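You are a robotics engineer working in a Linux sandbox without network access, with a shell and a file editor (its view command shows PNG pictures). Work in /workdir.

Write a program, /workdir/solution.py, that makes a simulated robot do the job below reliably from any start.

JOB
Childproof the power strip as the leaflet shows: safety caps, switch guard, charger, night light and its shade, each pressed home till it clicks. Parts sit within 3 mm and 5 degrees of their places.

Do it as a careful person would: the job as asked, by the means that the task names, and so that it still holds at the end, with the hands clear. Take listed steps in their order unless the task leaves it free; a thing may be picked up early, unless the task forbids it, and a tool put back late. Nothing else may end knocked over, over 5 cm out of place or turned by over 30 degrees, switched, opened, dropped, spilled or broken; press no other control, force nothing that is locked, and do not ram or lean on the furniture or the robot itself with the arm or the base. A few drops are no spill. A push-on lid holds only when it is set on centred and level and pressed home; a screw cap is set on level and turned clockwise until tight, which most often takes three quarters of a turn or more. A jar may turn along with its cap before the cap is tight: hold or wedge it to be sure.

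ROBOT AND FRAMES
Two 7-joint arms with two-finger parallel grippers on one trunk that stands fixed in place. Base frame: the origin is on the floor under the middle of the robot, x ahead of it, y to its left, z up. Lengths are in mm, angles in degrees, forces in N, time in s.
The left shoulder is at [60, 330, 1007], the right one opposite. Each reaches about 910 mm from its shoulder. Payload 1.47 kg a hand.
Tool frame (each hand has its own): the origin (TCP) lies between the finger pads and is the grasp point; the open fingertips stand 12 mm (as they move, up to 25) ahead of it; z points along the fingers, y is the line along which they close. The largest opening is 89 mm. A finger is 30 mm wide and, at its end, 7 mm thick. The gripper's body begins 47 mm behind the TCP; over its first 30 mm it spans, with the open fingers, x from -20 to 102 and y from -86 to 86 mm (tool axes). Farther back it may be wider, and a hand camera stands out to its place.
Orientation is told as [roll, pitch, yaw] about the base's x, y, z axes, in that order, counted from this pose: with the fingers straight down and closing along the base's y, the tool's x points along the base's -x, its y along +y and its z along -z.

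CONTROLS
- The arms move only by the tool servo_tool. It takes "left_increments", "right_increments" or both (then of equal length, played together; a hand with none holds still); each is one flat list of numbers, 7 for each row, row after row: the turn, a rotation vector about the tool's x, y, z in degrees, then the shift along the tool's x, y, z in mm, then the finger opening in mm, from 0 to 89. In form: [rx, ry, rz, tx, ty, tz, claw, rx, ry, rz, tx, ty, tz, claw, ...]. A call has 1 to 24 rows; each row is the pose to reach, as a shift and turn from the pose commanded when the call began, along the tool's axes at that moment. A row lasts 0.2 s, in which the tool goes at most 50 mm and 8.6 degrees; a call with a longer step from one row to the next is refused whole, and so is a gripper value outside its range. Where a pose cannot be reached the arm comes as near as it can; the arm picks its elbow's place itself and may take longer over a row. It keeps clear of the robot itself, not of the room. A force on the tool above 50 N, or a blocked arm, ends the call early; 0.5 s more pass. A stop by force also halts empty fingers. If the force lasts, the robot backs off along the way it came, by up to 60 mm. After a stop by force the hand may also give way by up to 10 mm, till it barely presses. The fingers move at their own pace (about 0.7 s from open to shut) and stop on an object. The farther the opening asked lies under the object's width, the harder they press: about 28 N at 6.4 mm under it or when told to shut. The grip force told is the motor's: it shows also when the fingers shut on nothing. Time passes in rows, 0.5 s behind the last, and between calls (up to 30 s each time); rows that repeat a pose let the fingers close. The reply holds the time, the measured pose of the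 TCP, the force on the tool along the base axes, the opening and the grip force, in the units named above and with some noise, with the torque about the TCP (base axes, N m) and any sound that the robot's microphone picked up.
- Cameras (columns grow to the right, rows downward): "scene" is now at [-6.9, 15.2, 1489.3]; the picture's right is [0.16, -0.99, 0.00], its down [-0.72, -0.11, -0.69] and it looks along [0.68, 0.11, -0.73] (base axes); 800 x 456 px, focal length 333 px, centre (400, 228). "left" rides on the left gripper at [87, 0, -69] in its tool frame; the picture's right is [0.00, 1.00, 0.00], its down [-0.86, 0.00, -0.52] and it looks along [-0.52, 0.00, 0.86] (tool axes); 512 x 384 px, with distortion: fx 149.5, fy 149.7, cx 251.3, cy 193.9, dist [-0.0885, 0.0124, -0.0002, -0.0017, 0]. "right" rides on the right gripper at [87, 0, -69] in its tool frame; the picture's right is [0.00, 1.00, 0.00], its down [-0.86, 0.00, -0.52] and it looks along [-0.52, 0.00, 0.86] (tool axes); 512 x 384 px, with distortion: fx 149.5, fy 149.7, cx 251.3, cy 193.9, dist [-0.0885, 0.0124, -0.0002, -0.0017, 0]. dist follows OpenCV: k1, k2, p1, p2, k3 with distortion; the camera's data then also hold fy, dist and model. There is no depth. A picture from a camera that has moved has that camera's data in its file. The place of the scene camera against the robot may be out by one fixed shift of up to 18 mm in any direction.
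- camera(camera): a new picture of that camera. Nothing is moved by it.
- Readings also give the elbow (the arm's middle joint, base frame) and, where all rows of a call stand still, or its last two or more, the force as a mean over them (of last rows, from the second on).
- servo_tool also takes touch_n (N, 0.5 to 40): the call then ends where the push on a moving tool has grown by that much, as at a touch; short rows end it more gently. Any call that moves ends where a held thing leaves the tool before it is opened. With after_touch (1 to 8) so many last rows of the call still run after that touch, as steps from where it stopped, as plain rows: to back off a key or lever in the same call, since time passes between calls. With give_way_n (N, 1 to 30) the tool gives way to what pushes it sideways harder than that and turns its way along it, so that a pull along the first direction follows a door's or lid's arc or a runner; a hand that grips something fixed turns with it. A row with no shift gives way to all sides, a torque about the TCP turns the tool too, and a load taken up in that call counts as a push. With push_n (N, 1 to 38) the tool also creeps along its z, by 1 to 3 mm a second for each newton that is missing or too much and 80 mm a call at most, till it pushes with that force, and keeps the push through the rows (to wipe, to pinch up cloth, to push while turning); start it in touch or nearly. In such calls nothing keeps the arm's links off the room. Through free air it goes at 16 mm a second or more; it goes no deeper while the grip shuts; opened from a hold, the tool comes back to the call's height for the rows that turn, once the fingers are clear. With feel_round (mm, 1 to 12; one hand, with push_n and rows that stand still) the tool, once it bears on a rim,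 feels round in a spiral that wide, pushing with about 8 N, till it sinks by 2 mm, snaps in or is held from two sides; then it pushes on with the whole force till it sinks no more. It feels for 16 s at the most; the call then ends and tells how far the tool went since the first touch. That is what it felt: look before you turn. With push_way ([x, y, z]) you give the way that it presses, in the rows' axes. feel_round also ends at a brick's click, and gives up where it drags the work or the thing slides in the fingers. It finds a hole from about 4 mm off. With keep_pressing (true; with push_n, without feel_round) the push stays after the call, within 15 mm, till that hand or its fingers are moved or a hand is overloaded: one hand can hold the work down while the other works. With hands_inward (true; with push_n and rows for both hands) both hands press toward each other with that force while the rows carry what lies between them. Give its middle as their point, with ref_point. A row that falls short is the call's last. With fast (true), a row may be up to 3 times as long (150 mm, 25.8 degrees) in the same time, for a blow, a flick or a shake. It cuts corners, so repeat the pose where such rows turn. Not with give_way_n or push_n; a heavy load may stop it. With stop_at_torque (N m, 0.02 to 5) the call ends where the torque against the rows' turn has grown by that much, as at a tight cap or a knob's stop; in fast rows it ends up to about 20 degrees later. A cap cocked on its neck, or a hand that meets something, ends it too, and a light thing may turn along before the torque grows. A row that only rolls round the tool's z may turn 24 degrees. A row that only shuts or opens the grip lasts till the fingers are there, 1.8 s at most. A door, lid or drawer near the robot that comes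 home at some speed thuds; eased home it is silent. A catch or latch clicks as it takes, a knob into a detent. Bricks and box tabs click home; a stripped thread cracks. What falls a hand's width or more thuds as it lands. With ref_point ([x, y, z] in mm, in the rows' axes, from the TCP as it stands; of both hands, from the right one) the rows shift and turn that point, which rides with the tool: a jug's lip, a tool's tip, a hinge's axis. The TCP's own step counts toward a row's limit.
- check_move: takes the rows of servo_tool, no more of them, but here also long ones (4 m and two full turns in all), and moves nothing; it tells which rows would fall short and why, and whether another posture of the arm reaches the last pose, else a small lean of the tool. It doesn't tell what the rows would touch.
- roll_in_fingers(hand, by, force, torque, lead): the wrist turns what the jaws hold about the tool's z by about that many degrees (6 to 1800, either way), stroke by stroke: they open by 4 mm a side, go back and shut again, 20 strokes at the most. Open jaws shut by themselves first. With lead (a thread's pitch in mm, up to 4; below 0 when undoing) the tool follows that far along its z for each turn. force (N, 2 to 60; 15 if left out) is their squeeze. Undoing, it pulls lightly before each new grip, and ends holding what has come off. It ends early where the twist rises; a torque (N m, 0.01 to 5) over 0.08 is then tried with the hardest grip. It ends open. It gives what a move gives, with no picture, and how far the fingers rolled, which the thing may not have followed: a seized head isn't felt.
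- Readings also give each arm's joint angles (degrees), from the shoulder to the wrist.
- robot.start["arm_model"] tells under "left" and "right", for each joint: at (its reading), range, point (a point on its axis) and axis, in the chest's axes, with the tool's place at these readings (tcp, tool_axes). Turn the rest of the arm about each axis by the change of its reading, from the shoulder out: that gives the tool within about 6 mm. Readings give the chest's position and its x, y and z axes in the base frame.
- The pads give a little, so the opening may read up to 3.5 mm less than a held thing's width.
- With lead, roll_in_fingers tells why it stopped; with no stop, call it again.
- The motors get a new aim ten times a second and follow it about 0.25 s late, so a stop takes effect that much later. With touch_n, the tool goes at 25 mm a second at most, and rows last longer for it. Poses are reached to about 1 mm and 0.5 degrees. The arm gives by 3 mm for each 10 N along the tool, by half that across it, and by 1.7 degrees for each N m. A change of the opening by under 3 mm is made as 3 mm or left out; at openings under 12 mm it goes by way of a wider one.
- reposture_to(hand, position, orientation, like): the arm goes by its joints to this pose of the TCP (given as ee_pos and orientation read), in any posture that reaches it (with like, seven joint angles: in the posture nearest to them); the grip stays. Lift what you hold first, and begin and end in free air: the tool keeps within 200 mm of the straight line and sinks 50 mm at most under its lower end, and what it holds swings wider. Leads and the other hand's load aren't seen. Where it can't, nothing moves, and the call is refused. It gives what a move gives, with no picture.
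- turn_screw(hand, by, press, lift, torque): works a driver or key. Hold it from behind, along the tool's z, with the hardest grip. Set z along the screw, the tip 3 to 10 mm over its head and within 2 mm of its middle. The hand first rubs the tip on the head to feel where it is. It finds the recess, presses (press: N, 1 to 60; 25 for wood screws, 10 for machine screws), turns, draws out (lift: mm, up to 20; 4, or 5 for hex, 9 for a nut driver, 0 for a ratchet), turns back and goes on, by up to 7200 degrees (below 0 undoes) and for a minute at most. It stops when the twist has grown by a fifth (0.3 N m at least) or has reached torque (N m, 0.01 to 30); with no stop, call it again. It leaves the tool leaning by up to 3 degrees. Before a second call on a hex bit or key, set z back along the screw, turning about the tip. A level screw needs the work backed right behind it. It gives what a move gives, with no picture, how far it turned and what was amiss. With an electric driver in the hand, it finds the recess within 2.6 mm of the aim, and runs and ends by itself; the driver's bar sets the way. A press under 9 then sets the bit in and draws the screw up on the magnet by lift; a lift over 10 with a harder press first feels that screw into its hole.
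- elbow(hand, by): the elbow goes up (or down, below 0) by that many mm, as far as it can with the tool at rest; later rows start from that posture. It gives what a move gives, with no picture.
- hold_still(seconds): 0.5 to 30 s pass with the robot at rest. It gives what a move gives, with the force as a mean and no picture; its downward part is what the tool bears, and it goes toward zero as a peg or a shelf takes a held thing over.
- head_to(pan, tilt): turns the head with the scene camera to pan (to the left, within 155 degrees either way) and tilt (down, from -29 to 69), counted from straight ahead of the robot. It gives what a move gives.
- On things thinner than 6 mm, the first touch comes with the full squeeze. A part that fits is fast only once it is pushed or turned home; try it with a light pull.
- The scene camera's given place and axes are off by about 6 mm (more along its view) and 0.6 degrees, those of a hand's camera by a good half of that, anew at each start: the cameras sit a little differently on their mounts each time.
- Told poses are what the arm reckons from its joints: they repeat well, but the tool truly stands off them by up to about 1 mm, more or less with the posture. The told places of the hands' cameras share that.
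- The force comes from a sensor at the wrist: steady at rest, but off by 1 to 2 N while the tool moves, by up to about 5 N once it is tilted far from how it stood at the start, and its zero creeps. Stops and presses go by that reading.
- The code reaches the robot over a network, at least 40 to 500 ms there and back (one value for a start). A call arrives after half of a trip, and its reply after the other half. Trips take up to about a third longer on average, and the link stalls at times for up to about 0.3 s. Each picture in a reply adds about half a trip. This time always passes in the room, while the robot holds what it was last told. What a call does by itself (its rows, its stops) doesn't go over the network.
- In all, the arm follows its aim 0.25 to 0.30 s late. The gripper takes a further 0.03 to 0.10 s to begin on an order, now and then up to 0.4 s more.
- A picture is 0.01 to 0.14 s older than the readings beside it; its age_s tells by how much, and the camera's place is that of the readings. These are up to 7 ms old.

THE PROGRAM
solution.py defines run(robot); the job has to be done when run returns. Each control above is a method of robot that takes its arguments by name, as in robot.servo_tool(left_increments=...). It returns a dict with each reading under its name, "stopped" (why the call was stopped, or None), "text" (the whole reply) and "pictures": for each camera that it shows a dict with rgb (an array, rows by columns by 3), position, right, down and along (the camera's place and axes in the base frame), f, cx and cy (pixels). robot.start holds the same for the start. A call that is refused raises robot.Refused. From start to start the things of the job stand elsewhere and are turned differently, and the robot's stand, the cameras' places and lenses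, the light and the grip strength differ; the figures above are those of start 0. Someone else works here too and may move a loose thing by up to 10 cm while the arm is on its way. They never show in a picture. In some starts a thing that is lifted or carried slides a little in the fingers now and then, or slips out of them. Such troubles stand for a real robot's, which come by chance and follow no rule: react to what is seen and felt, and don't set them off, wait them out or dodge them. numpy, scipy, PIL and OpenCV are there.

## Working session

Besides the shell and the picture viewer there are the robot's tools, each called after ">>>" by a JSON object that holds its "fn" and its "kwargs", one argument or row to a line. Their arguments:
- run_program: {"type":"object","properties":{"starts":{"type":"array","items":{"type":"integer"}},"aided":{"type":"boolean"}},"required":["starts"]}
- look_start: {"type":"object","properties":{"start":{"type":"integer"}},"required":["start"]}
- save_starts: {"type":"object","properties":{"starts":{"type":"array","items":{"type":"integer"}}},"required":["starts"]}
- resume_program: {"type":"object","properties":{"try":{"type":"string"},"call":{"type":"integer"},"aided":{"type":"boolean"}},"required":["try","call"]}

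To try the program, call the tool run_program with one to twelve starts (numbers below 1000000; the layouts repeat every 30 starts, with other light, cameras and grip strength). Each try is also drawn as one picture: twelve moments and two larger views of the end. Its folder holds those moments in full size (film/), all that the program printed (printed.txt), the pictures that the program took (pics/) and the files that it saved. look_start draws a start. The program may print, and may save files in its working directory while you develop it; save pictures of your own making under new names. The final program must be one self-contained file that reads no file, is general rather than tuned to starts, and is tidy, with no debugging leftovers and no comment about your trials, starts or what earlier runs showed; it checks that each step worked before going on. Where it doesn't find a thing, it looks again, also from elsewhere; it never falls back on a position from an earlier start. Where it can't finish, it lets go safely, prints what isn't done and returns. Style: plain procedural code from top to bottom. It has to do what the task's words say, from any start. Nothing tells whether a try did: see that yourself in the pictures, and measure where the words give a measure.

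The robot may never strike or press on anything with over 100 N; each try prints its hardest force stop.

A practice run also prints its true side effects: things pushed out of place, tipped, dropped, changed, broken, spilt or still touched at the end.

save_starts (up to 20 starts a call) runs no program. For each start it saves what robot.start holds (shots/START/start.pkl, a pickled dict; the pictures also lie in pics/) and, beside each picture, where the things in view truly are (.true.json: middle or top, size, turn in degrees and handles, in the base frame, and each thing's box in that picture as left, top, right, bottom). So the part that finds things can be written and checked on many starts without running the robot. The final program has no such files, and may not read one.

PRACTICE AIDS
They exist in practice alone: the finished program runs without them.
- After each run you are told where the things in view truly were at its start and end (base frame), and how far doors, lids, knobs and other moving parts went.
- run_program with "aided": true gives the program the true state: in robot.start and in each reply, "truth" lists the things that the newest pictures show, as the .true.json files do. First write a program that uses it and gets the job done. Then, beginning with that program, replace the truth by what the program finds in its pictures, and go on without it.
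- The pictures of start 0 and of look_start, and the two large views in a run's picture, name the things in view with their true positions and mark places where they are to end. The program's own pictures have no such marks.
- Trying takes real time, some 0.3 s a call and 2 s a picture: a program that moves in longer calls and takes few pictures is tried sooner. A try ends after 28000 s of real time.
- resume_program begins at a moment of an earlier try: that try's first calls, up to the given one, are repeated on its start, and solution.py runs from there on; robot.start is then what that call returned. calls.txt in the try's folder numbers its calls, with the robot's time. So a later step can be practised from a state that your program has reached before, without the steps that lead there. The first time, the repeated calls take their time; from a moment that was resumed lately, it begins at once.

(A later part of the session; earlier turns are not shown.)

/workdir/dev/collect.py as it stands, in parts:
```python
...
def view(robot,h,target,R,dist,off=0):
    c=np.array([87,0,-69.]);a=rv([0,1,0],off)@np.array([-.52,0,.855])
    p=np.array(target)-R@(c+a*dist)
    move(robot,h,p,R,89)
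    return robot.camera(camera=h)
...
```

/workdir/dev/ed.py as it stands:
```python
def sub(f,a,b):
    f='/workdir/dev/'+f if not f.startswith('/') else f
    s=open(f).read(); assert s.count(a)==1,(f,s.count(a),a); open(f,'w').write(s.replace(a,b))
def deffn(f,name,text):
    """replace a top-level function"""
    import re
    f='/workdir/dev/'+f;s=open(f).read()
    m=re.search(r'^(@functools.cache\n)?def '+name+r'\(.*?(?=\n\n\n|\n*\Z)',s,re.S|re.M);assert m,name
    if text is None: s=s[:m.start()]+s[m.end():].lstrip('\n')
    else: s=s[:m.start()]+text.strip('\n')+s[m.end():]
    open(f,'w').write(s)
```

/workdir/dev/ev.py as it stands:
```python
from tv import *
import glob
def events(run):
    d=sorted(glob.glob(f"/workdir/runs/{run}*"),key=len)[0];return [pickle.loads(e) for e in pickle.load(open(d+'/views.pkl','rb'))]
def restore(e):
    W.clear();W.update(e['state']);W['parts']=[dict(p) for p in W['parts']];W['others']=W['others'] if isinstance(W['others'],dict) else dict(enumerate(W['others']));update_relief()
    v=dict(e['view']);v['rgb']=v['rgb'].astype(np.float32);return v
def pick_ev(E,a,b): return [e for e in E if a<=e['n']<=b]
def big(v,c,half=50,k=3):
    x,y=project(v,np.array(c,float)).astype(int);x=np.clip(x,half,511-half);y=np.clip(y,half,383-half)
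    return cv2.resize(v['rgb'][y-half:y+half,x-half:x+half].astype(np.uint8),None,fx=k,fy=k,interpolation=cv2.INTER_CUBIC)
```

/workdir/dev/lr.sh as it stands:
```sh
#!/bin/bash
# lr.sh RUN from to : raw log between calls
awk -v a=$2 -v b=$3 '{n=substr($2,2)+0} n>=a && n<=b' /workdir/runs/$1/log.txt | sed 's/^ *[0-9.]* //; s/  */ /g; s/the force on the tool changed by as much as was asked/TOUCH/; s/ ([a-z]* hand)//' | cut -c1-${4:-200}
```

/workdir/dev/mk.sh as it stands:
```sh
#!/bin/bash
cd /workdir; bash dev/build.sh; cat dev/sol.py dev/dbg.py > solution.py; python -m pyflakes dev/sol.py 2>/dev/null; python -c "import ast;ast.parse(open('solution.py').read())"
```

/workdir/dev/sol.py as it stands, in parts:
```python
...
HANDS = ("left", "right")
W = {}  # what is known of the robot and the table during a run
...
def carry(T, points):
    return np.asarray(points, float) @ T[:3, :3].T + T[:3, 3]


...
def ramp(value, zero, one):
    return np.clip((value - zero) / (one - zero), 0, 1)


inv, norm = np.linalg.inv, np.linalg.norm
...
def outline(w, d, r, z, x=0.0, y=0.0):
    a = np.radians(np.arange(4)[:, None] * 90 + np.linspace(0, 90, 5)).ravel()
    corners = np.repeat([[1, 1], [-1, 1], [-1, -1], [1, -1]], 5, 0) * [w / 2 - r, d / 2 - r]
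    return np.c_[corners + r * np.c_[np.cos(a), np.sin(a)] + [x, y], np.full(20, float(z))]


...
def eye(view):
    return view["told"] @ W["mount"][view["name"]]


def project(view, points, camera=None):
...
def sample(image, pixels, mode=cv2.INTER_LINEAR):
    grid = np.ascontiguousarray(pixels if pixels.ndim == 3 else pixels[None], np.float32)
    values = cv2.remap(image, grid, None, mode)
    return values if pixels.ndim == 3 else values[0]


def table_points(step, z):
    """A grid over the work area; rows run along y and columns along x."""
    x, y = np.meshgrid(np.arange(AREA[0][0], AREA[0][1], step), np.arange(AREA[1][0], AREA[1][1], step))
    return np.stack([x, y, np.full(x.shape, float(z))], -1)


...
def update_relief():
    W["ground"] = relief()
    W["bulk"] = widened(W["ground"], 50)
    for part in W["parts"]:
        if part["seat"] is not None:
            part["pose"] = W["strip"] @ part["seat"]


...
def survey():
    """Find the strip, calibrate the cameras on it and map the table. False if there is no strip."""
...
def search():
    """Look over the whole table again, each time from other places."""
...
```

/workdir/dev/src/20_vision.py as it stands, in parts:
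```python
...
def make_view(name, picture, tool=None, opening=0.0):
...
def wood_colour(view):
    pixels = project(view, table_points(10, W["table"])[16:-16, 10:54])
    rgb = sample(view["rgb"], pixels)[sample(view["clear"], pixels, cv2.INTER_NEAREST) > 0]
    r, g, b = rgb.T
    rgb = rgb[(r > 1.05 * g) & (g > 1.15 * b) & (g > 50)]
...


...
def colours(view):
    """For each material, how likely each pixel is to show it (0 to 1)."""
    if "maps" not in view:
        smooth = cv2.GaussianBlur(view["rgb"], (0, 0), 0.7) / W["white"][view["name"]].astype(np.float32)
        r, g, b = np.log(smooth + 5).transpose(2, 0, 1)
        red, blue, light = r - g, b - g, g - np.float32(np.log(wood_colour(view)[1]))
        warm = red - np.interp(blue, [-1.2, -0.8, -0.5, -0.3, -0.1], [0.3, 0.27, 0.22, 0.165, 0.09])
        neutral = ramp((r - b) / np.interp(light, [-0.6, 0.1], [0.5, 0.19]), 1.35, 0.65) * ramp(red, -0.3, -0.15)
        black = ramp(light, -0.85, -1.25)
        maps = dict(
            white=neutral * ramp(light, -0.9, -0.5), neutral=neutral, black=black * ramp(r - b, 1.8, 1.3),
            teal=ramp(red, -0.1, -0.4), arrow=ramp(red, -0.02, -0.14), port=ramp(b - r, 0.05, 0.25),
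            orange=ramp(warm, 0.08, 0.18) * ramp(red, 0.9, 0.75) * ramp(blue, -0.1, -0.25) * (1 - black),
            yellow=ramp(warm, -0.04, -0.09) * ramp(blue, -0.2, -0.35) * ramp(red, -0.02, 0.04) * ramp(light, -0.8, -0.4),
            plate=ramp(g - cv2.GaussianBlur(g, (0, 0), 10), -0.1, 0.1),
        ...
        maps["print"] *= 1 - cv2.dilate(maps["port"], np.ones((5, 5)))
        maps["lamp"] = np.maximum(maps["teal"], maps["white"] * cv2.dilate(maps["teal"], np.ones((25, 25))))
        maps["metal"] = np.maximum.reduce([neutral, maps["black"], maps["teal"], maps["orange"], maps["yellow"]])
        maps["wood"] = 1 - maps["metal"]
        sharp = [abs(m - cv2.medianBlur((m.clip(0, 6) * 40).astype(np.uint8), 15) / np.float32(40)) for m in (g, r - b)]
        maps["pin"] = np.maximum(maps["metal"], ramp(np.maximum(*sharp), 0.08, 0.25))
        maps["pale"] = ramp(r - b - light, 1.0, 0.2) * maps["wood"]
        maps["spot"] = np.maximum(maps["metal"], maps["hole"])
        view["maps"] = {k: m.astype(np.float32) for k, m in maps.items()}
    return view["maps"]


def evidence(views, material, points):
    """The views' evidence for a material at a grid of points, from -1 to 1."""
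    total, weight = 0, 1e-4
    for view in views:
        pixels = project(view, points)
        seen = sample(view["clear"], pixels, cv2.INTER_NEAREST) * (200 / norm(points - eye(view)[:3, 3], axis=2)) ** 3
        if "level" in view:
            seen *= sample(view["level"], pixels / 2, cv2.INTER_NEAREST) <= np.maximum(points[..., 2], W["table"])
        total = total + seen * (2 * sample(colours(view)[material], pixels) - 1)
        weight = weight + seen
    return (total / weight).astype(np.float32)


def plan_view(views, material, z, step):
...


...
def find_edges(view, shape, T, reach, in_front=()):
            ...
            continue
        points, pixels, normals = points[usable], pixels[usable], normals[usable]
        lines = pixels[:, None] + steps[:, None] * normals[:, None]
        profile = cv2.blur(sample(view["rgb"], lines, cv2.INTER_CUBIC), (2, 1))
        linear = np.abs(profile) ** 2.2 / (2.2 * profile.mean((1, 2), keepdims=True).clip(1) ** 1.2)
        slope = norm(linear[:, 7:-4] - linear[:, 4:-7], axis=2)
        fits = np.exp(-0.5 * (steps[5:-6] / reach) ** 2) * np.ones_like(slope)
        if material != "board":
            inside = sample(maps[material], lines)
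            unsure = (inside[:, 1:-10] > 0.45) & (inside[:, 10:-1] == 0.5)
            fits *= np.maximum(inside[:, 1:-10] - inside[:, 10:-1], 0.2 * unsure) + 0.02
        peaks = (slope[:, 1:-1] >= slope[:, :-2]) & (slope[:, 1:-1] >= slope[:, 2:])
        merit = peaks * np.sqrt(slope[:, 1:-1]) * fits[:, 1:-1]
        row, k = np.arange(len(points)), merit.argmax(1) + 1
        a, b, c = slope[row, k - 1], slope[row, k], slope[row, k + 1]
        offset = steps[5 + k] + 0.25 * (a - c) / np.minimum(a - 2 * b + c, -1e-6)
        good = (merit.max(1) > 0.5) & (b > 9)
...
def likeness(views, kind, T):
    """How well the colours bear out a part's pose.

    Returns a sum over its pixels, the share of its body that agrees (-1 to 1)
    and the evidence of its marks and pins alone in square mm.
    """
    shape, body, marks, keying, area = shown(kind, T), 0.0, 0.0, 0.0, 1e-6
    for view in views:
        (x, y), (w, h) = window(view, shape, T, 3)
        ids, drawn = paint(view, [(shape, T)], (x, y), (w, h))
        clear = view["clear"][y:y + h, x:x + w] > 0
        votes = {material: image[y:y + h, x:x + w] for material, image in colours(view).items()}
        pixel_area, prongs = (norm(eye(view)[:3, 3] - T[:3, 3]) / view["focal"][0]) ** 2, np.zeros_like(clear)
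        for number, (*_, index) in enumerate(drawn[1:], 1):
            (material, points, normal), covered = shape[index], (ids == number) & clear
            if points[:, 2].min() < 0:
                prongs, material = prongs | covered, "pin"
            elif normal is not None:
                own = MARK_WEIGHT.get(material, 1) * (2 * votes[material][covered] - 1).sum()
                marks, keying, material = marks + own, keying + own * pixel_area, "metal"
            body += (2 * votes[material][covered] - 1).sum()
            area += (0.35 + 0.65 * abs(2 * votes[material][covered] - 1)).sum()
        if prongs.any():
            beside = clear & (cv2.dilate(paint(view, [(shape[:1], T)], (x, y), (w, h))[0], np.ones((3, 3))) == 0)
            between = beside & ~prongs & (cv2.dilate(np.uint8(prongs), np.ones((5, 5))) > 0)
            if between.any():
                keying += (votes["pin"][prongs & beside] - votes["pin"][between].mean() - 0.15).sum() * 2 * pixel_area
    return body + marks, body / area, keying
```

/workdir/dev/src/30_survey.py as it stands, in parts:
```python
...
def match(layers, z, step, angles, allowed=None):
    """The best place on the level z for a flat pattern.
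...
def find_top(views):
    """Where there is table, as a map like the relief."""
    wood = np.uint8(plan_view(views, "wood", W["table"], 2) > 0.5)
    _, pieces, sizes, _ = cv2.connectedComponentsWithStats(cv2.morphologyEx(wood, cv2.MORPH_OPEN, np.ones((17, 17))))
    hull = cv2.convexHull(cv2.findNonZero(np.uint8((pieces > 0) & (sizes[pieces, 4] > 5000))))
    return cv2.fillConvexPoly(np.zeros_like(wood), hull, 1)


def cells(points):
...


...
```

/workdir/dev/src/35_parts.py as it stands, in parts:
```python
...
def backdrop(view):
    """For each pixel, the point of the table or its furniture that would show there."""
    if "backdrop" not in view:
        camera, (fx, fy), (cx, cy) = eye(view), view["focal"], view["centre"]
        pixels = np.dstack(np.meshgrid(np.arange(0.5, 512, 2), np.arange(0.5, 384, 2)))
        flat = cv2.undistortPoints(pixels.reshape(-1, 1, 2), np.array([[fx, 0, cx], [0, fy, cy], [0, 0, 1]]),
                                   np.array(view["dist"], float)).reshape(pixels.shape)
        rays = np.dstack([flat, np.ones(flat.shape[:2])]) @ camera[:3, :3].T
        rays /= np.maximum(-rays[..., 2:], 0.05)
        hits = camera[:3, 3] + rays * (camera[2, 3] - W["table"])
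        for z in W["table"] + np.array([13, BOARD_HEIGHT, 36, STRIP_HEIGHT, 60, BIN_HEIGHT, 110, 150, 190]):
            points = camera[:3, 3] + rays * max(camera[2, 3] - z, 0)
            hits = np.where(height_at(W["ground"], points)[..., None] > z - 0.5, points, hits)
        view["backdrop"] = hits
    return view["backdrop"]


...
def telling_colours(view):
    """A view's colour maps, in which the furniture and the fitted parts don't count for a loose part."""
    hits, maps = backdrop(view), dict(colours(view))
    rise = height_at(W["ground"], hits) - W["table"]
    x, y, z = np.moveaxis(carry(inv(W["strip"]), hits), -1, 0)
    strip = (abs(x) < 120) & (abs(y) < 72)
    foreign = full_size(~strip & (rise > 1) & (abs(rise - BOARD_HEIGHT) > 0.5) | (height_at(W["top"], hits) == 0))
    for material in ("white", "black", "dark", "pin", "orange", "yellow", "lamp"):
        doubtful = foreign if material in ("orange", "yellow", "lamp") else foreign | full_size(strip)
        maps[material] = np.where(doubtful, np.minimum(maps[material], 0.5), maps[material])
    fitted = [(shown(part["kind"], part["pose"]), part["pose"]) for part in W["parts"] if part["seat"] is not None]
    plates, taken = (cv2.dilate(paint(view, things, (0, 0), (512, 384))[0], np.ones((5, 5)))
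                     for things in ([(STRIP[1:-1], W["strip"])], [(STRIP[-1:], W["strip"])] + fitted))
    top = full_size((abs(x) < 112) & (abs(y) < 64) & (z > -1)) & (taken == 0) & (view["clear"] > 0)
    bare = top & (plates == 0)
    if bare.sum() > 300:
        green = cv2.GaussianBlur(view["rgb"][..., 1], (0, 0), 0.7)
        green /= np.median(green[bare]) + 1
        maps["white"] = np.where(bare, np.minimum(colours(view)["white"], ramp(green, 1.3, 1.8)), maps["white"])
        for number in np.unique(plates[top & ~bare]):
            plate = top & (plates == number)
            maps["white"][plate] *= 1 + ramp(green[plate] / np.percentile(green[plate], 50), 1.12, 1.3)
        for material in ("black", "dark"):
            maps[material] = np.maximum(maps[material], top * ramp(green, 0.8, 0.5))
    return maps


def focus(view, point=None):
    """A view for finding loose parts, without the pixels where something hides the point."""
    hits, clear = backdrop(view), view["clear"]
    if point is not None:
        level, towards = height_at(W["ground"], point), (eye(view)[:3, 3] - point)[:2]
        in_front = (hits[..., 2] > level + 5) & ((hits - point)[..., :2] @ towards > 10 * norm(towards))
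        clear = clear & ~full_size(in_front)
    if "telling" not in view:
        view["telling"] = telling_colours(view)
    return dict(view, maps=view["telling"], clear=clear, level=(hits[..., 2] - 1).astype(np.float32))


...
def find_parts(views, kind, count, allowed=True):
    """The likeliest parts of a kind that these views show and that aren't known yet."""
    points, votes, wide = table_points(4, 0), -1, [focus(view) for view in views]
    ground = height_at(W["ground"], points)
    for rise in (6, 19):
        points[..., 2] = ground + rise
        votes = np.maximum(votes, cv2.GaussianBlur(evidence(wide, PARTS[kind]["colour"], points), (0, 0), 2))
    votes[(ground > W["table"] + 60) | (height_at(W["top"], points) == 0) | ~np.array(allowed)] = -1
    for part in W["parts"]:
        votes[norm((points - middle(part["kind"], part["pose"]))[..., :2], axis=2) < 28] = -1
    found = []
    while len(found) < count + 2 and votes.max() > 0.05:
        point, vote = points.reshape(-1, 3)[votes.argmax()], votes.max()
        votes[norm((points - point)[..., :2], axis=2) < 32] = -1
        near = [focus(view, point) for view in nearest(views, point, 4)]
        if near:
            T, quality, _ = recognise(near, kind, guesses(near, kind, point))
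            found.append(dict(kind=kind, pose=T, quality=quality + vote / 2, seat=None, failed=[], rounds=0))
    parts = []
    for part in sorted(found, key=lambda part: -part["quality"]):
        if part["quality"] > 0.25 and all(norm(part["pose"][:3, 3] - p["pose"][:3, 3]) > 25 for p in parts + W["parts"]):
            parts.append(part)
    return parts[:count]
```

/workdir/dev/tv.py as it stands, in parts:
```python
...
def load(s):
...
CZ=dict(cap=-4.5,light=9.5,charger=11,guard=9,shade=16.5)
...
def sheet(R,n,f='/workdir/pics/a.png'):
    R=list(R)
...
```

```bash
cd /workdir/dev && cat > t37.py <<'P'
from ev import *
import os
R=[]
for d in sorted(glob.glob('/workdir/runs/021*')):
    if not os.path.exists(d+'/views.pkl'): continue
    E=events(os.path.basename(d));e0=[e for e in E if e['n']>34][0];S=[e for e in E if e['where'][-1]=='sweep' and e['n']<34]
    vs=[restore(e) for e in S];restore(e0);pts=table_points(2,740.);tot=0;wt=1e-4
    for v in vs:
        px=project(v,pts);w=sample(v['clear'],px,cv2.INTER_NEAREST)*(200/norm(pts-eye(v)[:3,3],axis=2))**6
        tot=tot+w[...,None]*sample(v['rgb'],px);wt=wt+w
    im=(tot/wt[...,None]).astype(np.uint8).copy()
    cv2.drawContours(im,cv2.findContours(W['top'],0,1)[0],-1,(255,0,255),2)
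    R.append(cv2.resize(np.rot90(im[::-1],1)[::1,::1][:, ::-1][:, ::-1],None,fx=.62,fy=.62))
sheet(R,3)
P
python t37.py
```

```text
Traceback (most recent call last):
  File "/workdir/dev/t37.py", line 11, in <module>
    im=(tot/wt[...,None]).astype(np.uint8).copy()
            ~~^^^^^^^^^^
TypeError: 'float' object is not subscriptable
```

View /workdir/pics/a.png

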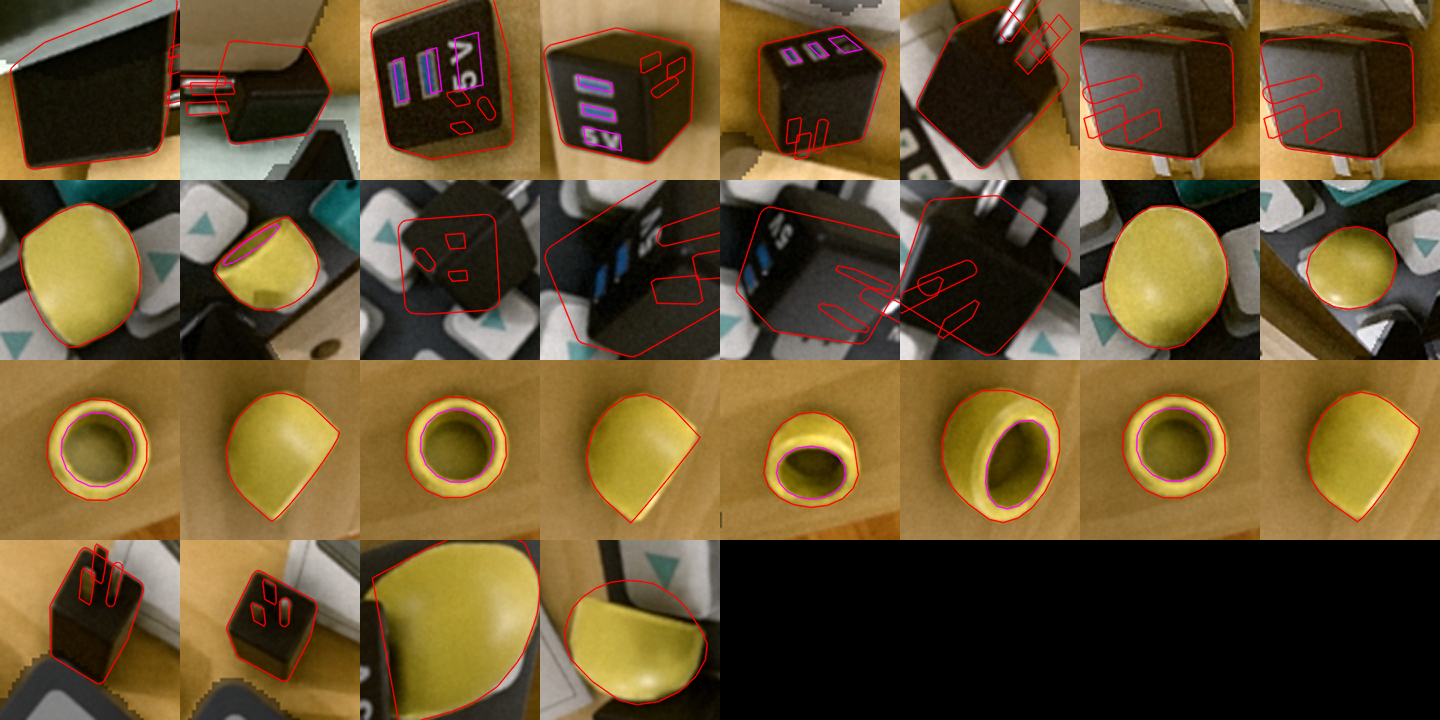

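```bash
cd /workdir/dev && sed -i "s/e\['where'\]\[-1\]=='sweep'/'sweep' in e['where']/" t37.py && python t37.py;  bash lr.sh 021_start76 138 143 170; sed -n '138,144p' ../runs/021_start76/calls.txt | cut -c1-250; python - <<'P'
import re,glob
for f in sorted(glob.glob('/workdir/runs/0[12][0-9]*/log.txt')):
    if f.split('/')[3]<'017': continue
    n=None;H=[];k=''
    L=open(f).read().split('\n')
    for i,l in enumerate(L):
        if re.search(r' install \[',l): n=0;H=[];top=False
        if n is not None and 'take_view held' in l: n+=1;k=re.search(r'held (?:believed )?(\w+)',l)[1]
        if n is not None and ' press_on_top' in l: top=True
        if n is not None and top and '>lower' in l: H.append(l.split()[-1])
        if '>install' in l and n is not None:
            if n>1 or any(float(h)>5 for h in H) or len(H)>1: print(f.split('/')[3],l.split()[1],k,'tries',n,H,l.split()[-1])
            n=None
P
```

```text
c139 inspect cap
c143 MOVED small laundry bin [855.0, -385.0, 777.0] [850.0, -397.0, 777.0]
c143 >recognise n1 q0.76 lead 179 cap@[ 574.9 -328.4 755.4] y-89 t67 ERR[-1.1 -0.4 0.4] dy1 dt0
138 284.4 s servo_tool
139 285.7 s servo_tool
140 287.4 s servo_tool
141 291.4 s reposture_to
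142 293.1 s servo_tool
143 293.5 s camera
144 297.7 s reposture_to
017_start2 c209  tries 0 ['6.2'] True
018_start1 c87  tries 0 ['7.6'] True
018_start1 c226  tries 0 ['5.1'] True
018_start1 c345  tries 0 ['5.1'] True
018_start3 c89  tries 0 ['6.7'] True
018_start3 c125  tries 0 ['7.3'] True
018_start3 c298  tries 0 ['7.2'] True
019_start32 c220 cap tries 3 [] False
019_start32 c267 cap tries 3 ['7.7'] True
019_start36 c421 cap tries 3 [] False
019_start36 c456 cap tries 3 [] False
019_start36 c487 cap tries 2 [] True
019_start44 c208 cap tries 3 [] False
019_start44 c243 cap tries 3 [] False
019_start44 c342 cap tries 3 [] False
020_start36 c255 guard tries 3 [] False
020_start36 c319 guard tries 3 [] False
020_start36 c379 guard tries 3 [] False
020_start36 c548 guard tries 3 [] False
020_start44 c114 cap tries 1 ['10.5'] True
020_start47 c183 cap tries 1 ['6.6'] True
021_start76 c88 cap tries 1 ['5.8'] True
021_start76 c291 light tries 1 ['9.3'] True
021_start81 c126 cap tries 3 ['20.3', '0.3'] False
021_start82 c90 cap tries 1 ['7.7'] True
021_start86 c292 light tries 1 ['5.3'] True
```

View /workdir/pics/a.png

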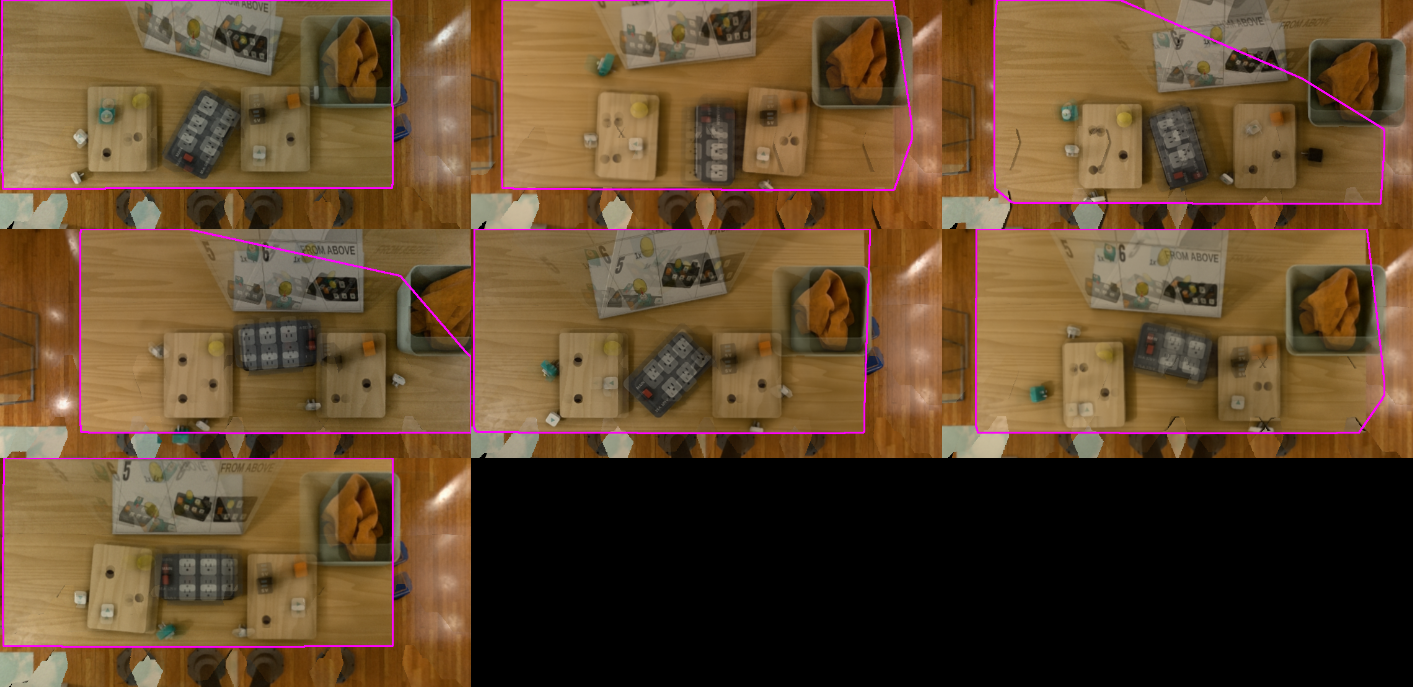

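```bash
cd /workdir/dev && cat > t38.py <<'P'
from ev import *
import os
for d in sorted(glob.glob('/workdir/runs/02[01]*')):
    if not os.path.exists(d+'/views.pkl'): continue
    E=events(os.path.basename(d));e0=[e for e in E if e['n']>34][0];restore(e0)
    tb=[(e['n'],t) for e in E for t in e['truth'] if 'bin' in t['name']]
    B=W['others'].get('bin',(0,np.eye(4)))[1];print(os.path.basename(d),B[:2,3],round(np.degrees(np.arctan2(B[1,0],B[0,0]))),tb[0][1]['centre'],tb[0][1]['yaw'],tb[0][1].get('size'))
    if '76' in d: print([(n,t['centre'][:2],t['yaw']) for n,t in tb if 100<n<150])
E=events('021_start76');R=[]
for e in pick_ev(E,112,143):
    v=restore(e);im=v['rgb'].astype(np.uint8).copy();P=project(v,carry(W['others']['bin'][1],outline(216,236,10,0)));cv2.polylines(im,[P.astype(np.int32)],True,(255,0,255));R.append(im)
sheet(R,3)
P
python t38.py; ls ../runs/021_start76/film
```

```text
020_start36 [ 803.03 -435.84] -1 [805.0, -435.0, 777.0] -90.0 [230.0, 210.0, 75.0]
020_start40 [ 805.09 -537.31] -180 [805.0, -535.0, 777.0] -90.0 [230.0, 210.0, 75.0]
020_start44 [ 808.26 -533.46] 0 [805.0, -535.0, 777.0] -90.0 [230.0, 210.0, 75.0]
020_start47 [ 805.09 -485.03] 0 [805.0, -485.0, 777.0] -90.0 [230.0, 210.0, 75.0]
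021_start76 [ 855.21 -384.24] 0 [855.0, -385.0, 777.0] -90.0 [230.0, 210.0, 75.0]
[(115, [855.0, -385.0], -90.0), (119, [855.0, -385.0], -90.0), (121, [855.0, -385.0], -90.0), (125, [855.0, -385.0], -90.0), (128, [855.0, -385.0], -90.0), (143, [850.0, -397.0], -86.0), (145, [850.0, -397.0], -86.0)]
021_start78 [ 851.5  -479.51] 0 [855.0, -485.0, 777.0] -90.0 [230.0, 210.0, 75.0]
021_start79 [ 786.7  -528.66] 90 [805.0, -535.0, 777.0] -90.0 [230.0, 210.0, 75.0]
021_start81 [ 805.41 -633.1 ] 0 [805.0, -635.0, 777.0] -90.0 [230.0, 210.0, 75.0]
021_start82 [ 804.85 -386.01] 0 [805.0, -385.0, 777.0] -90.0 [230.0, 210.0, 75.0]
021_start84 [ 805.39 -486.13] -180 [805.0, -485.0, 777.0] -90.0 [230.0, 210.0, 75.0]
021_start86 [ 855.71 -384.69] 0 [855.0, -385.0, 777.0] -90.0 [230.0, 210.0, 75.0]
00_0s.png
01_29s.png
02_63s.png
03_89s.png
04_115s.png
05_150s.png
06_201s.png
07_260s.png
08_327s.png
09_407s.png
10_536s.png
11_668s.png
```

View /workdir/pics/a.png

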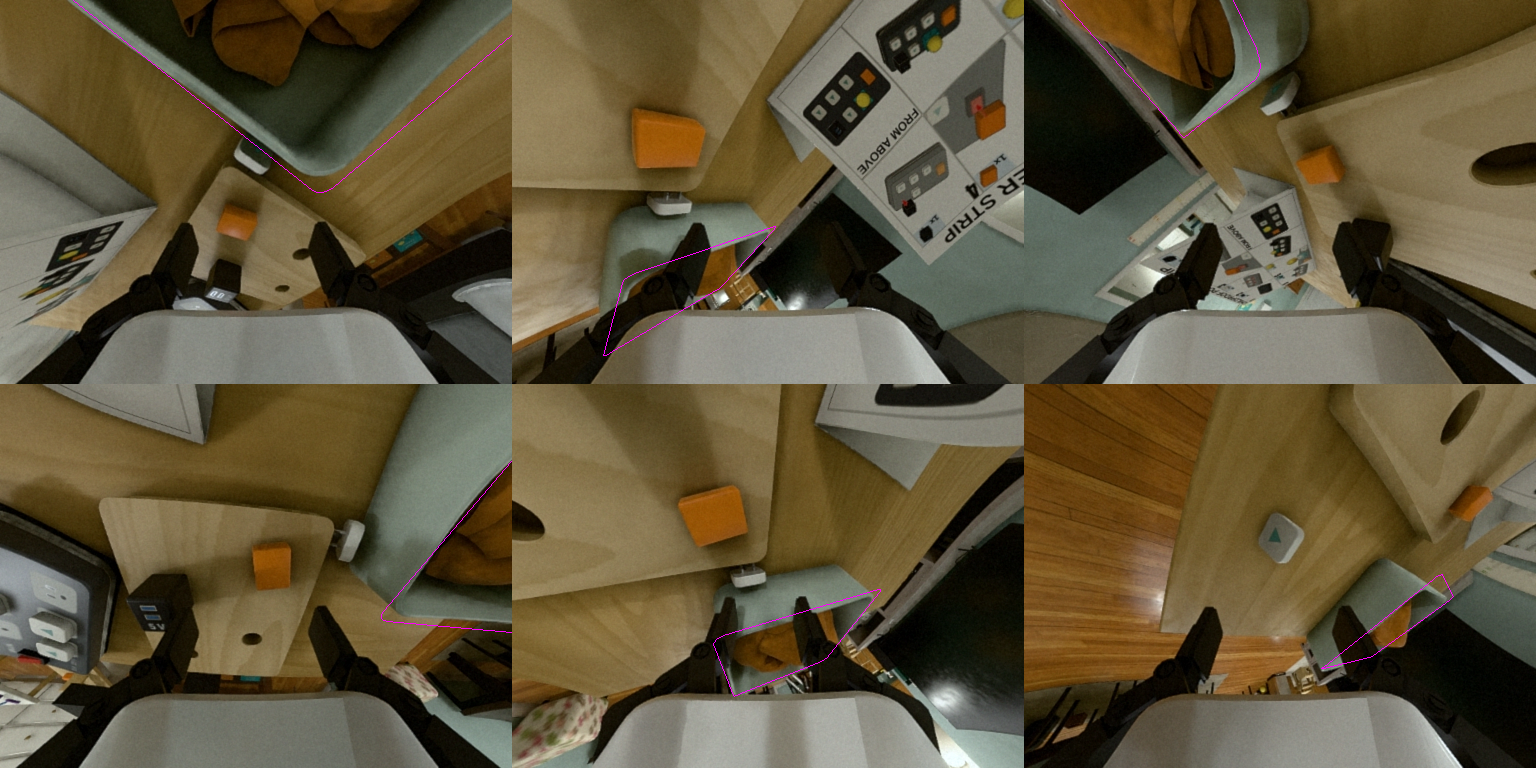

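```bash
cd /workdir/dev && cat > st.py <<'P'
import re,glob,sys,collections
S=collections.defaultdict(list)
for f in sorted(glob.glob('/workdir/runs/0[1-9][0-9]*/log.txt')):
    run=f.split('/')[3]
    if run<(sys.argv[1] if len(sys.argv)>1 else '017'): continue
    n=None;k=''
    for l in open(f):
        m=re.search(r'>inspect True (\w+)@',l)
        if m: k=m[1]
        if re.search(r' install \[',l): n=0;H=[];top=False;F=0;first=None;feel=None
        if n is None: continue
        if ' press_on_top' in l: top=True
        if '>lower' in l:
            if top: H.append(float(l.split()[-1]))
            elif first is None: first=float(l.split()[-1])
        m=re.search(r' F \[(.*?)\]',l)
        if m and 'snap' not in l: F=max(F,float(m[1].split()[2]))
        if '>install' in l:
            if 'True' in l: S[k].append((first,H[0] if H else None,F))
            n=None
for k,v in S.items():
    print(k,len(v),'first touch',sorted(round(x[0]) for x in v));print('  top',sorted(x[1] for x in v if x[1] is not None));print('  F',sorted(round(x[2]) for x in v if x[2]>10))
P
python st.py; grep -h 'passed its limit' ../runs/0{17,18,19,20,21}*/log.txt | sed 's/  */ /g' | cut -c1-170
```

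```text
cap 90 first touch [12, 12, 12, 12, 12, 12, 12, 12, 12, 12, 12, 12, 12, 12, 12, 12, 12, 12, 12, 12, 13, 13, 13, 13, 13, 13, 13, 13, 13, 13, 13, 13, 13, 13, 13, 13, 13, 13, 13, 13, 13, 13, 13, 14, 14, 14, 14, 14, 14, 14, 14, 14, 14, 14, 14, 14, 14, 14, 14, 14, 14, 14, 14, 14, 14, 14, 15, 15, 15, 15, 15, 15, 16, 16, 16, 17, 17, 17, 19, 19, 19, 20, 20, 20, 20, 22, 22, 22, 25, 33]
  top [1.9, 2.1, 4.7, 4.8, 4.9, 5.8, 6.6, 6.7, 7.3, 7.6, 7.7, 7.7, 10.5]
  F [10, 16, 19, 20, 20, 21, 22, 23, 24, 24, 25, 26, 27, 39]
guard 19 first touch [2, 2, 2, 2, 2, 2, 3, 3, 3, 3, 3, 7, 8, 8, 8, 8, 8, 9, 9]
  top [1.3, 2.3, 2.4, 2.4, 2.4, 2.4, 2.7, 2.8, 2.8, 2.9, 2.9, 3.0, 3.2, 3.8, 5.1]
  F [15, 15, 16, 19, 20, 20, 20, 20, 22, 22, 25, 26, 26, 26, 26, 27, 27, 27]
charger 17 first touch [10, 11, 11, 12, 12, 12, 12, 12, 12, 12, 12, 13, 13, 14, 15, 18, 19]
  top [6.2]
  F [26]
light 19 first touch [12, 12, 12, 12, 12, 12, 12, 12, 12, 13, 13, 13, 14, 15, 16, 18, 19, 20, 24]
  top [2.9, 5.3, 7.2, 9.3]
  F [21, 25, 28]
shade 18 first touch [2, 2, 2, 2, 2, 2, 2, 2, 3, 3, 3, 3, 3, 4, 7, 7, 7, 8]
  top [1.5, 2.4, 2.5, 2.7, 2.8, 2.8, 2.8, 2.8, 2.9, 3.0, 3.0, 3.1, 4.0, 5.1]
  F [11, 16, 18, 18, 20, 22, 23, 23, 24, 25, 25, 26, 26, 26, 26, 27, 28, 28]
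 369.6 c195 . servo r {} [624.4, -285.5, 805.8] [0.3, 71.9, -107.2] F [-0.3 -0.5 0.2] w 51.7 1 (right hand): the force on the tool passed its limit at 50 N (the readings 
 348.0 c181 . servo r {} [709.9, 29.3, 825.1] [-2.7, 16.8, 172.9] F [0.2 0. 0.7] w 0.0 snap 1 (right hand): the force on the tool passed its limit at 50 N (the readings a
 288.6 c119 . servo r {} [742.7, -151.8, 812.7] [-0.5, 14.0, -84.9] F [ 0.7 -0.7 0.1] w 0.0 1 (right hand): the force on the tool passed its limit at 94 N (the readings a
```

```bash
cd /workdir/dev && ls ../runs/021_start85/pics | head -8; ls ../runs/021_start85/pics | wc -l; cat ../runs/021_start85/pics/$(ls ../runs/021_start85/pics | grep -v true | grep json | sed -n 5p); du -sh ../runs; df -h /workdir | tail -1; cat t13.py; python -c "import cv2;print(cv2.__version__)"
```

```text
000_left.json
000_left.png
000_right.json
000_right.png
000_scene.json
000_scene.png
004_left.json
004_left.png
220
{"position": [729.9, 420.1, 1001.2], "right": [0.0017, -1.0, 0.0004], "down": [-0.9999, -0.0016, -0.0147], "along": [0.0147, -0.0003, -0.9999], "f": 149.5, "cx": 251.3, "cy": 193.9, "fy": 149.7, "dist": [-0.0885, 0.0124, -0.0002, -0.0017, 0], "model": "radial", "age_s": 0.032}3.7G	../runs
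/dev/vda        252G  5.2G   76G   7% /
from tv import *
for s in STARTS:
    V,T=full(s);S=[v for v in V if v['tag'] in('survey','cal')];W['parts']=[];t0=time.time();o=[]
    for k,n in(('guard',1),('shade',1),('light',1),('charger',1),('cap',4)):
        P=find_parts(S,k,n+1);W['parts']+=P[:n]
        for p in P:
            c=carry(p['pose'],(0,0,CZ[k]));t=min([t for t in T if t['name'].endswith(k)],key=lambda t:norm(c-t['centre']));e=norm(c-t['centre'])
            o.append('%s %.2f%s'%(k[:3],p['quality'],'' if e<3 else ' e%d'%e if e<30 else ' FALSE@%d,%d'%tuple(c[:2])))
    print(s,round(time.time()-t0),'s',' | '.join(o))
4.12.0
```

```bash
cd /workdir/dev && python - <<'P'
from ed import *
f='src/20_vision.py'
sub(f,'"""For each material, how likely each pixel is to show it (0 to 1)."""','"""For each material, how likely each pixel is to show it, in per cent."""')
sub(f,'''        view["maps"] = {k: m.astype(np.float32) for k, m in maps.items()}''','''        maps["top"] = ramp(abs(red - usual[0] + usual[1]), 0.12, 0.06) * maps["wood"]
        view["maps"] = {material: np.uint8(100 * image + 0.5) for material, image in maps.items()}''')
sub(f,'''        red, blue, light = r - g, b - g, g - np.float32(np.log(wood_colour(view)[1]))
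''','''        usual = np.log(wood_colour(view) / W["white"][view["name"]] + 5).astype(np.float32)
        red, blue, light = r - g, b - g, g - np.float32(np.log(wood_colour(view)[1]))
''')
sub(f,'seen * (2 * sample(colours(view)[material], pixels) - 1)','seen * (sample(colours(view)[material], pixels) / 50 - 1)')
sub(f,'inside = sample(maps[material], lines)','inside = sample(maps[material], lines) / 100')
sub(f,'''        votes = {material: image[y:y + h, x:x + w] for material, image in colours(view).items()}
''','''        maps = {material: image[y:y + h, x:x + w] for material, image in colours(view).items()}
''')
sub(f,'''MARK_WEIGHT.get(material, 1) * (2 * votes[material][covered] - 1).sum()''','''MARK_WEIGHT.get(material, 1) * (maps[material][covered] / 50 - 1).sum()''')
sub(f,'''            body += (2 * votes[material][covered] - 1).sum()
            area += (0.35 + 0.65 * abs(2 * votes[material][covered] - 1)).sum()
''','''            votes = maps[material][covered] / 50 - 1
            body, area = body + votes.sum(), area + (0.35 + 0.65 * abs(votes)).sum()
''')
sub(f,'''keying += (votes["pin"][prongs & beside] - votes["pin"][between].mean() - 0.15).sum() * 2 * pixel_area''','''keying += (maps["pin"][prongs & beside] - maps["pin"][between].mean() - 15).sum() / 50 * pixel_area''')
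f='src/35_parts.py'
sub(f,'np.minimum(maps[material], 0.5), maps[material])','np.minimum(maps[material], 50), maps[material])')
sub(f,'''        maps["white"] = np.where(bare, np.minimum(colours(view)["white"], ramp(green, 1.3, 1.8)), maps["white"])
''','''        maps["white"][bare] = np.minimum(colours(view)["white"][bare], 100 * ramp(green[bare], 1.3, 1.8))
''')
sub(f,'''            maps["white"][plate] *= 1 + ramp(green[plate] / np.percentile(green[plate], 50), 1.12, 1.3)
''','''            maps["white"][plate] = maps["white"][plate] * (1 + ramp(green[plate] / np.median(green[plate]), 1.12, 1.3))
''')
sub(f,'np.maximum(maps[material], top * ramp(green, 0.8, 0.5))','np.maximum(maps[material], np.uint8(100 * top * ramp(green, 0.8, 0.5)))')
sub(f,'view["backdrop"] = hits','view["backdrop"] = hits.astype(np.float32)')
sub(f,'level=(hits[..., 2] - 1).astype(np.float32))','level=hits[..., 2] - 1)')
sub(f,'''    while len(found) < count + 2 and votes.max() > 0.05:
''','''    while len(found) < count + 6 and votes.max() > 0.05 and sum(part["quality"] > 1 for part in found) < count:
''')
sub(f,'''    votes[(ground > W["table"] + 60)''','''    votes -= cv2.GaussianBlur(votes, (0, 0), 10).clip(0)
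    votes[(ground > W["table"] + 60)''')
sub('src/30_survey.py','plan_view(views, "wood", W["table"], 2) > 0.5','plan_view(views, "top", W["table"], 2) > 0.3')
P
bash mk.sh; cat truth.py; ls ../runs/021_start85/pics | grep -c true
cat > sv.py <<'P'
# offline survey regression from the pictures of runs:  sv.py RUNGLOB
from tv import *
import json,os,re,resource
from PIL import Image
from multiprocessing import Pool
from truth import load as tl
CAM=np.eye(4);CAM[:3]=np.array([[0,1,0],[-.857,0,-.515],[-.515,0,.857],[87,0,-69]]).T
def views_of(d,a,b):
    V=[]
    for f in sorted(glob.glob(d+'/pics/*.json')):
        m=re.match(r'(\d+)_(left|right)\.json',os.path.basename(f))
        if m and a<=int(m[1])<=b:
            p=json.load(open(f));p['rgb']=np.array(Image.open(f[:-4]+'png').convert('RGB'));T=np.eye(4);T[:3]=np.array([p[k] for k in('right','down','along','position')]).T
            V.append(make_view(m[2],p,T@inv(CAM),89.))
    return V
def work(d):
    s=int(d.split('start')[1]);n=int(re.search(r'c(\d+) +>find_strip',open(d+'/log.txt').read())[1]);m=int(re.search(r'c(\d+) +>calibrate',open(d+'/log.txt').read())[1])
    W.clear();W.update(searches=0,held=None,stale=False,table=740.0,strip=None,boards=[],others={},parts=[],white={},mount={h:np.eye(4) for h in HANDS});update_relief()
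    S=views_of(d,1,n);sol.sweep=lambda *a:list(S);sol.view_strip=lambda:views_of(d,n+1,m);sol.search=lambda:None;t0=time.time()
    sol.survey();T=tl(s%30);o=[]
    for p in W['parts']:
        k=p['kind'];c=carry(p['pose'],(0,0,CZ[k]));e=min([norm(c-t['centre']) for t in T if t['name'].endswith(k)]+[999])
        if e>5 or p['quality']<.7:o.append('%s q%.2f%s'%(k[:3],p['quality'],'' if e<3 else ' e%d'%e if e<30 else ' FALSE@%d,%d'%tuple(c[:2])))
    if len(W['parts'])<8:o.append('ONLY %d'%len(W['parts']))
    for t in T:
        if 'bin' in t['name']:
            B=W['others'].get('bin',(0,np.eye(4)))[1];e=norm(B[:2,3]-t['centre'][:2]);a=(np.degrees(np.arctan2(B[1,0],B[0,0]))-t['yaw'])%180-90
            if e>5 or abs(a)>3:o.append('BIN e%d a%d'%(e,a))
        if 'board' in t['name']:
            e=min([norm(B[:2,3]-t['centre'][:2]) for B in W['boards']]+[999])
            if e>2.5:o.append('BOARD e%d'%e)
    pts=table_points(4,740.);tot=0;wt=1e-4
    for v in S:
        px=project(v,pts);w=sample(v['clear'],px,cv2.INTER_NEAREST)*(200/norm(pts-eye(v)[:3,3],axis=2))**6
        tot=tot+w[...,None]*sample(v['rgb'],px);wt=wt+w
    im=(tot/wt[...,None]).astype(np.uint8).copy();cv2.drawContours(im,cv2.findContours(W['top'][::2,::2].copy(),0,1)[0],-1,(255,0,255),1)
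    for sh,B in W['others'].values(): cv2.polylines(im,[cv2.convexHull((cells(carry(B,sh[0][1]))/2).astype(np.int32))],True,(0,255,255))
    return f"{os.path.basename(d)} {time.time()-t0:.0f}s {resource.getrusage(0).ru_maxrss//1024}MB "+' | '.join(o),np.rot90(im[::-1],1)
if __name__=='__main__':
    ds=[d for r in sys.argv[1:] for d in sorted(glob.glob(f'/workdir/runs/{r}*'))];R=[]
    for s,im in Pool(2).imap(work,ds): print(s,flush=True);R.append(im)
    sheet(R,4)
P
time python sv.py 021 018 020
```

```text
import json,glob,sys
def load(s):
    T={}
    for c in ['scene','left','right']:
        for t in json.load(open(f'/workdir/shots/{s}/pics/000_{c}.true.json'))['things']:
            T[(t['name'],tuple(t['centre']))]=t
    return list(T.values())
if __name__=='__main__':
  for s in range(30):
    print('---',s)
    for t in sorted(load(s),key=lambda t:t['name']):
        print('  ',t['name'][:22].ljust(22),[int(x) for x in t['centre']],[int(x) for x in t['size']],t['yaw'],t['tilt'],[int(x) for x in t['foot_top_z']],{k:v for k,v in t.items() if k not in('name','centre','size','yaw','tilt','foot_top_z','box')} or '')
0
021_start60 15s 212MB cha q0.83 e11 | BOARD e2
021_start64 13s 221MB 
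021_start67 13s 225MB 
021_start76 13s 224MB ONLY 7
021_start78 13s 225MB 
021_start79 16s 224MB cha q1.19 e20
021_start81 19s 225MB cap q0.85 e5 | cap q0.82 e5
021_start82 12s 224MB 
021_start84 14s 224MB 
021_start85 11s 225MB 
021_start86 14s 225MB 
021_start88 13s 226MB 
018_start0 14s 225MB 
018_start1 14s 226MB cap q0.40 e4
018_start11 18s 225MB cha q0.98 e20
018_start3 13s 226MB 
018_start7 12s 228MB 
018_start9 14s 226MB 
020_start36 12s 228MB 
020_start40 12s 226MB 
020_start44 13s 228MB 
020_start47 14s 226MB cha q1.01 e19
real	2m37.018s
user	5m3.249s
sys	0m0.635s
```

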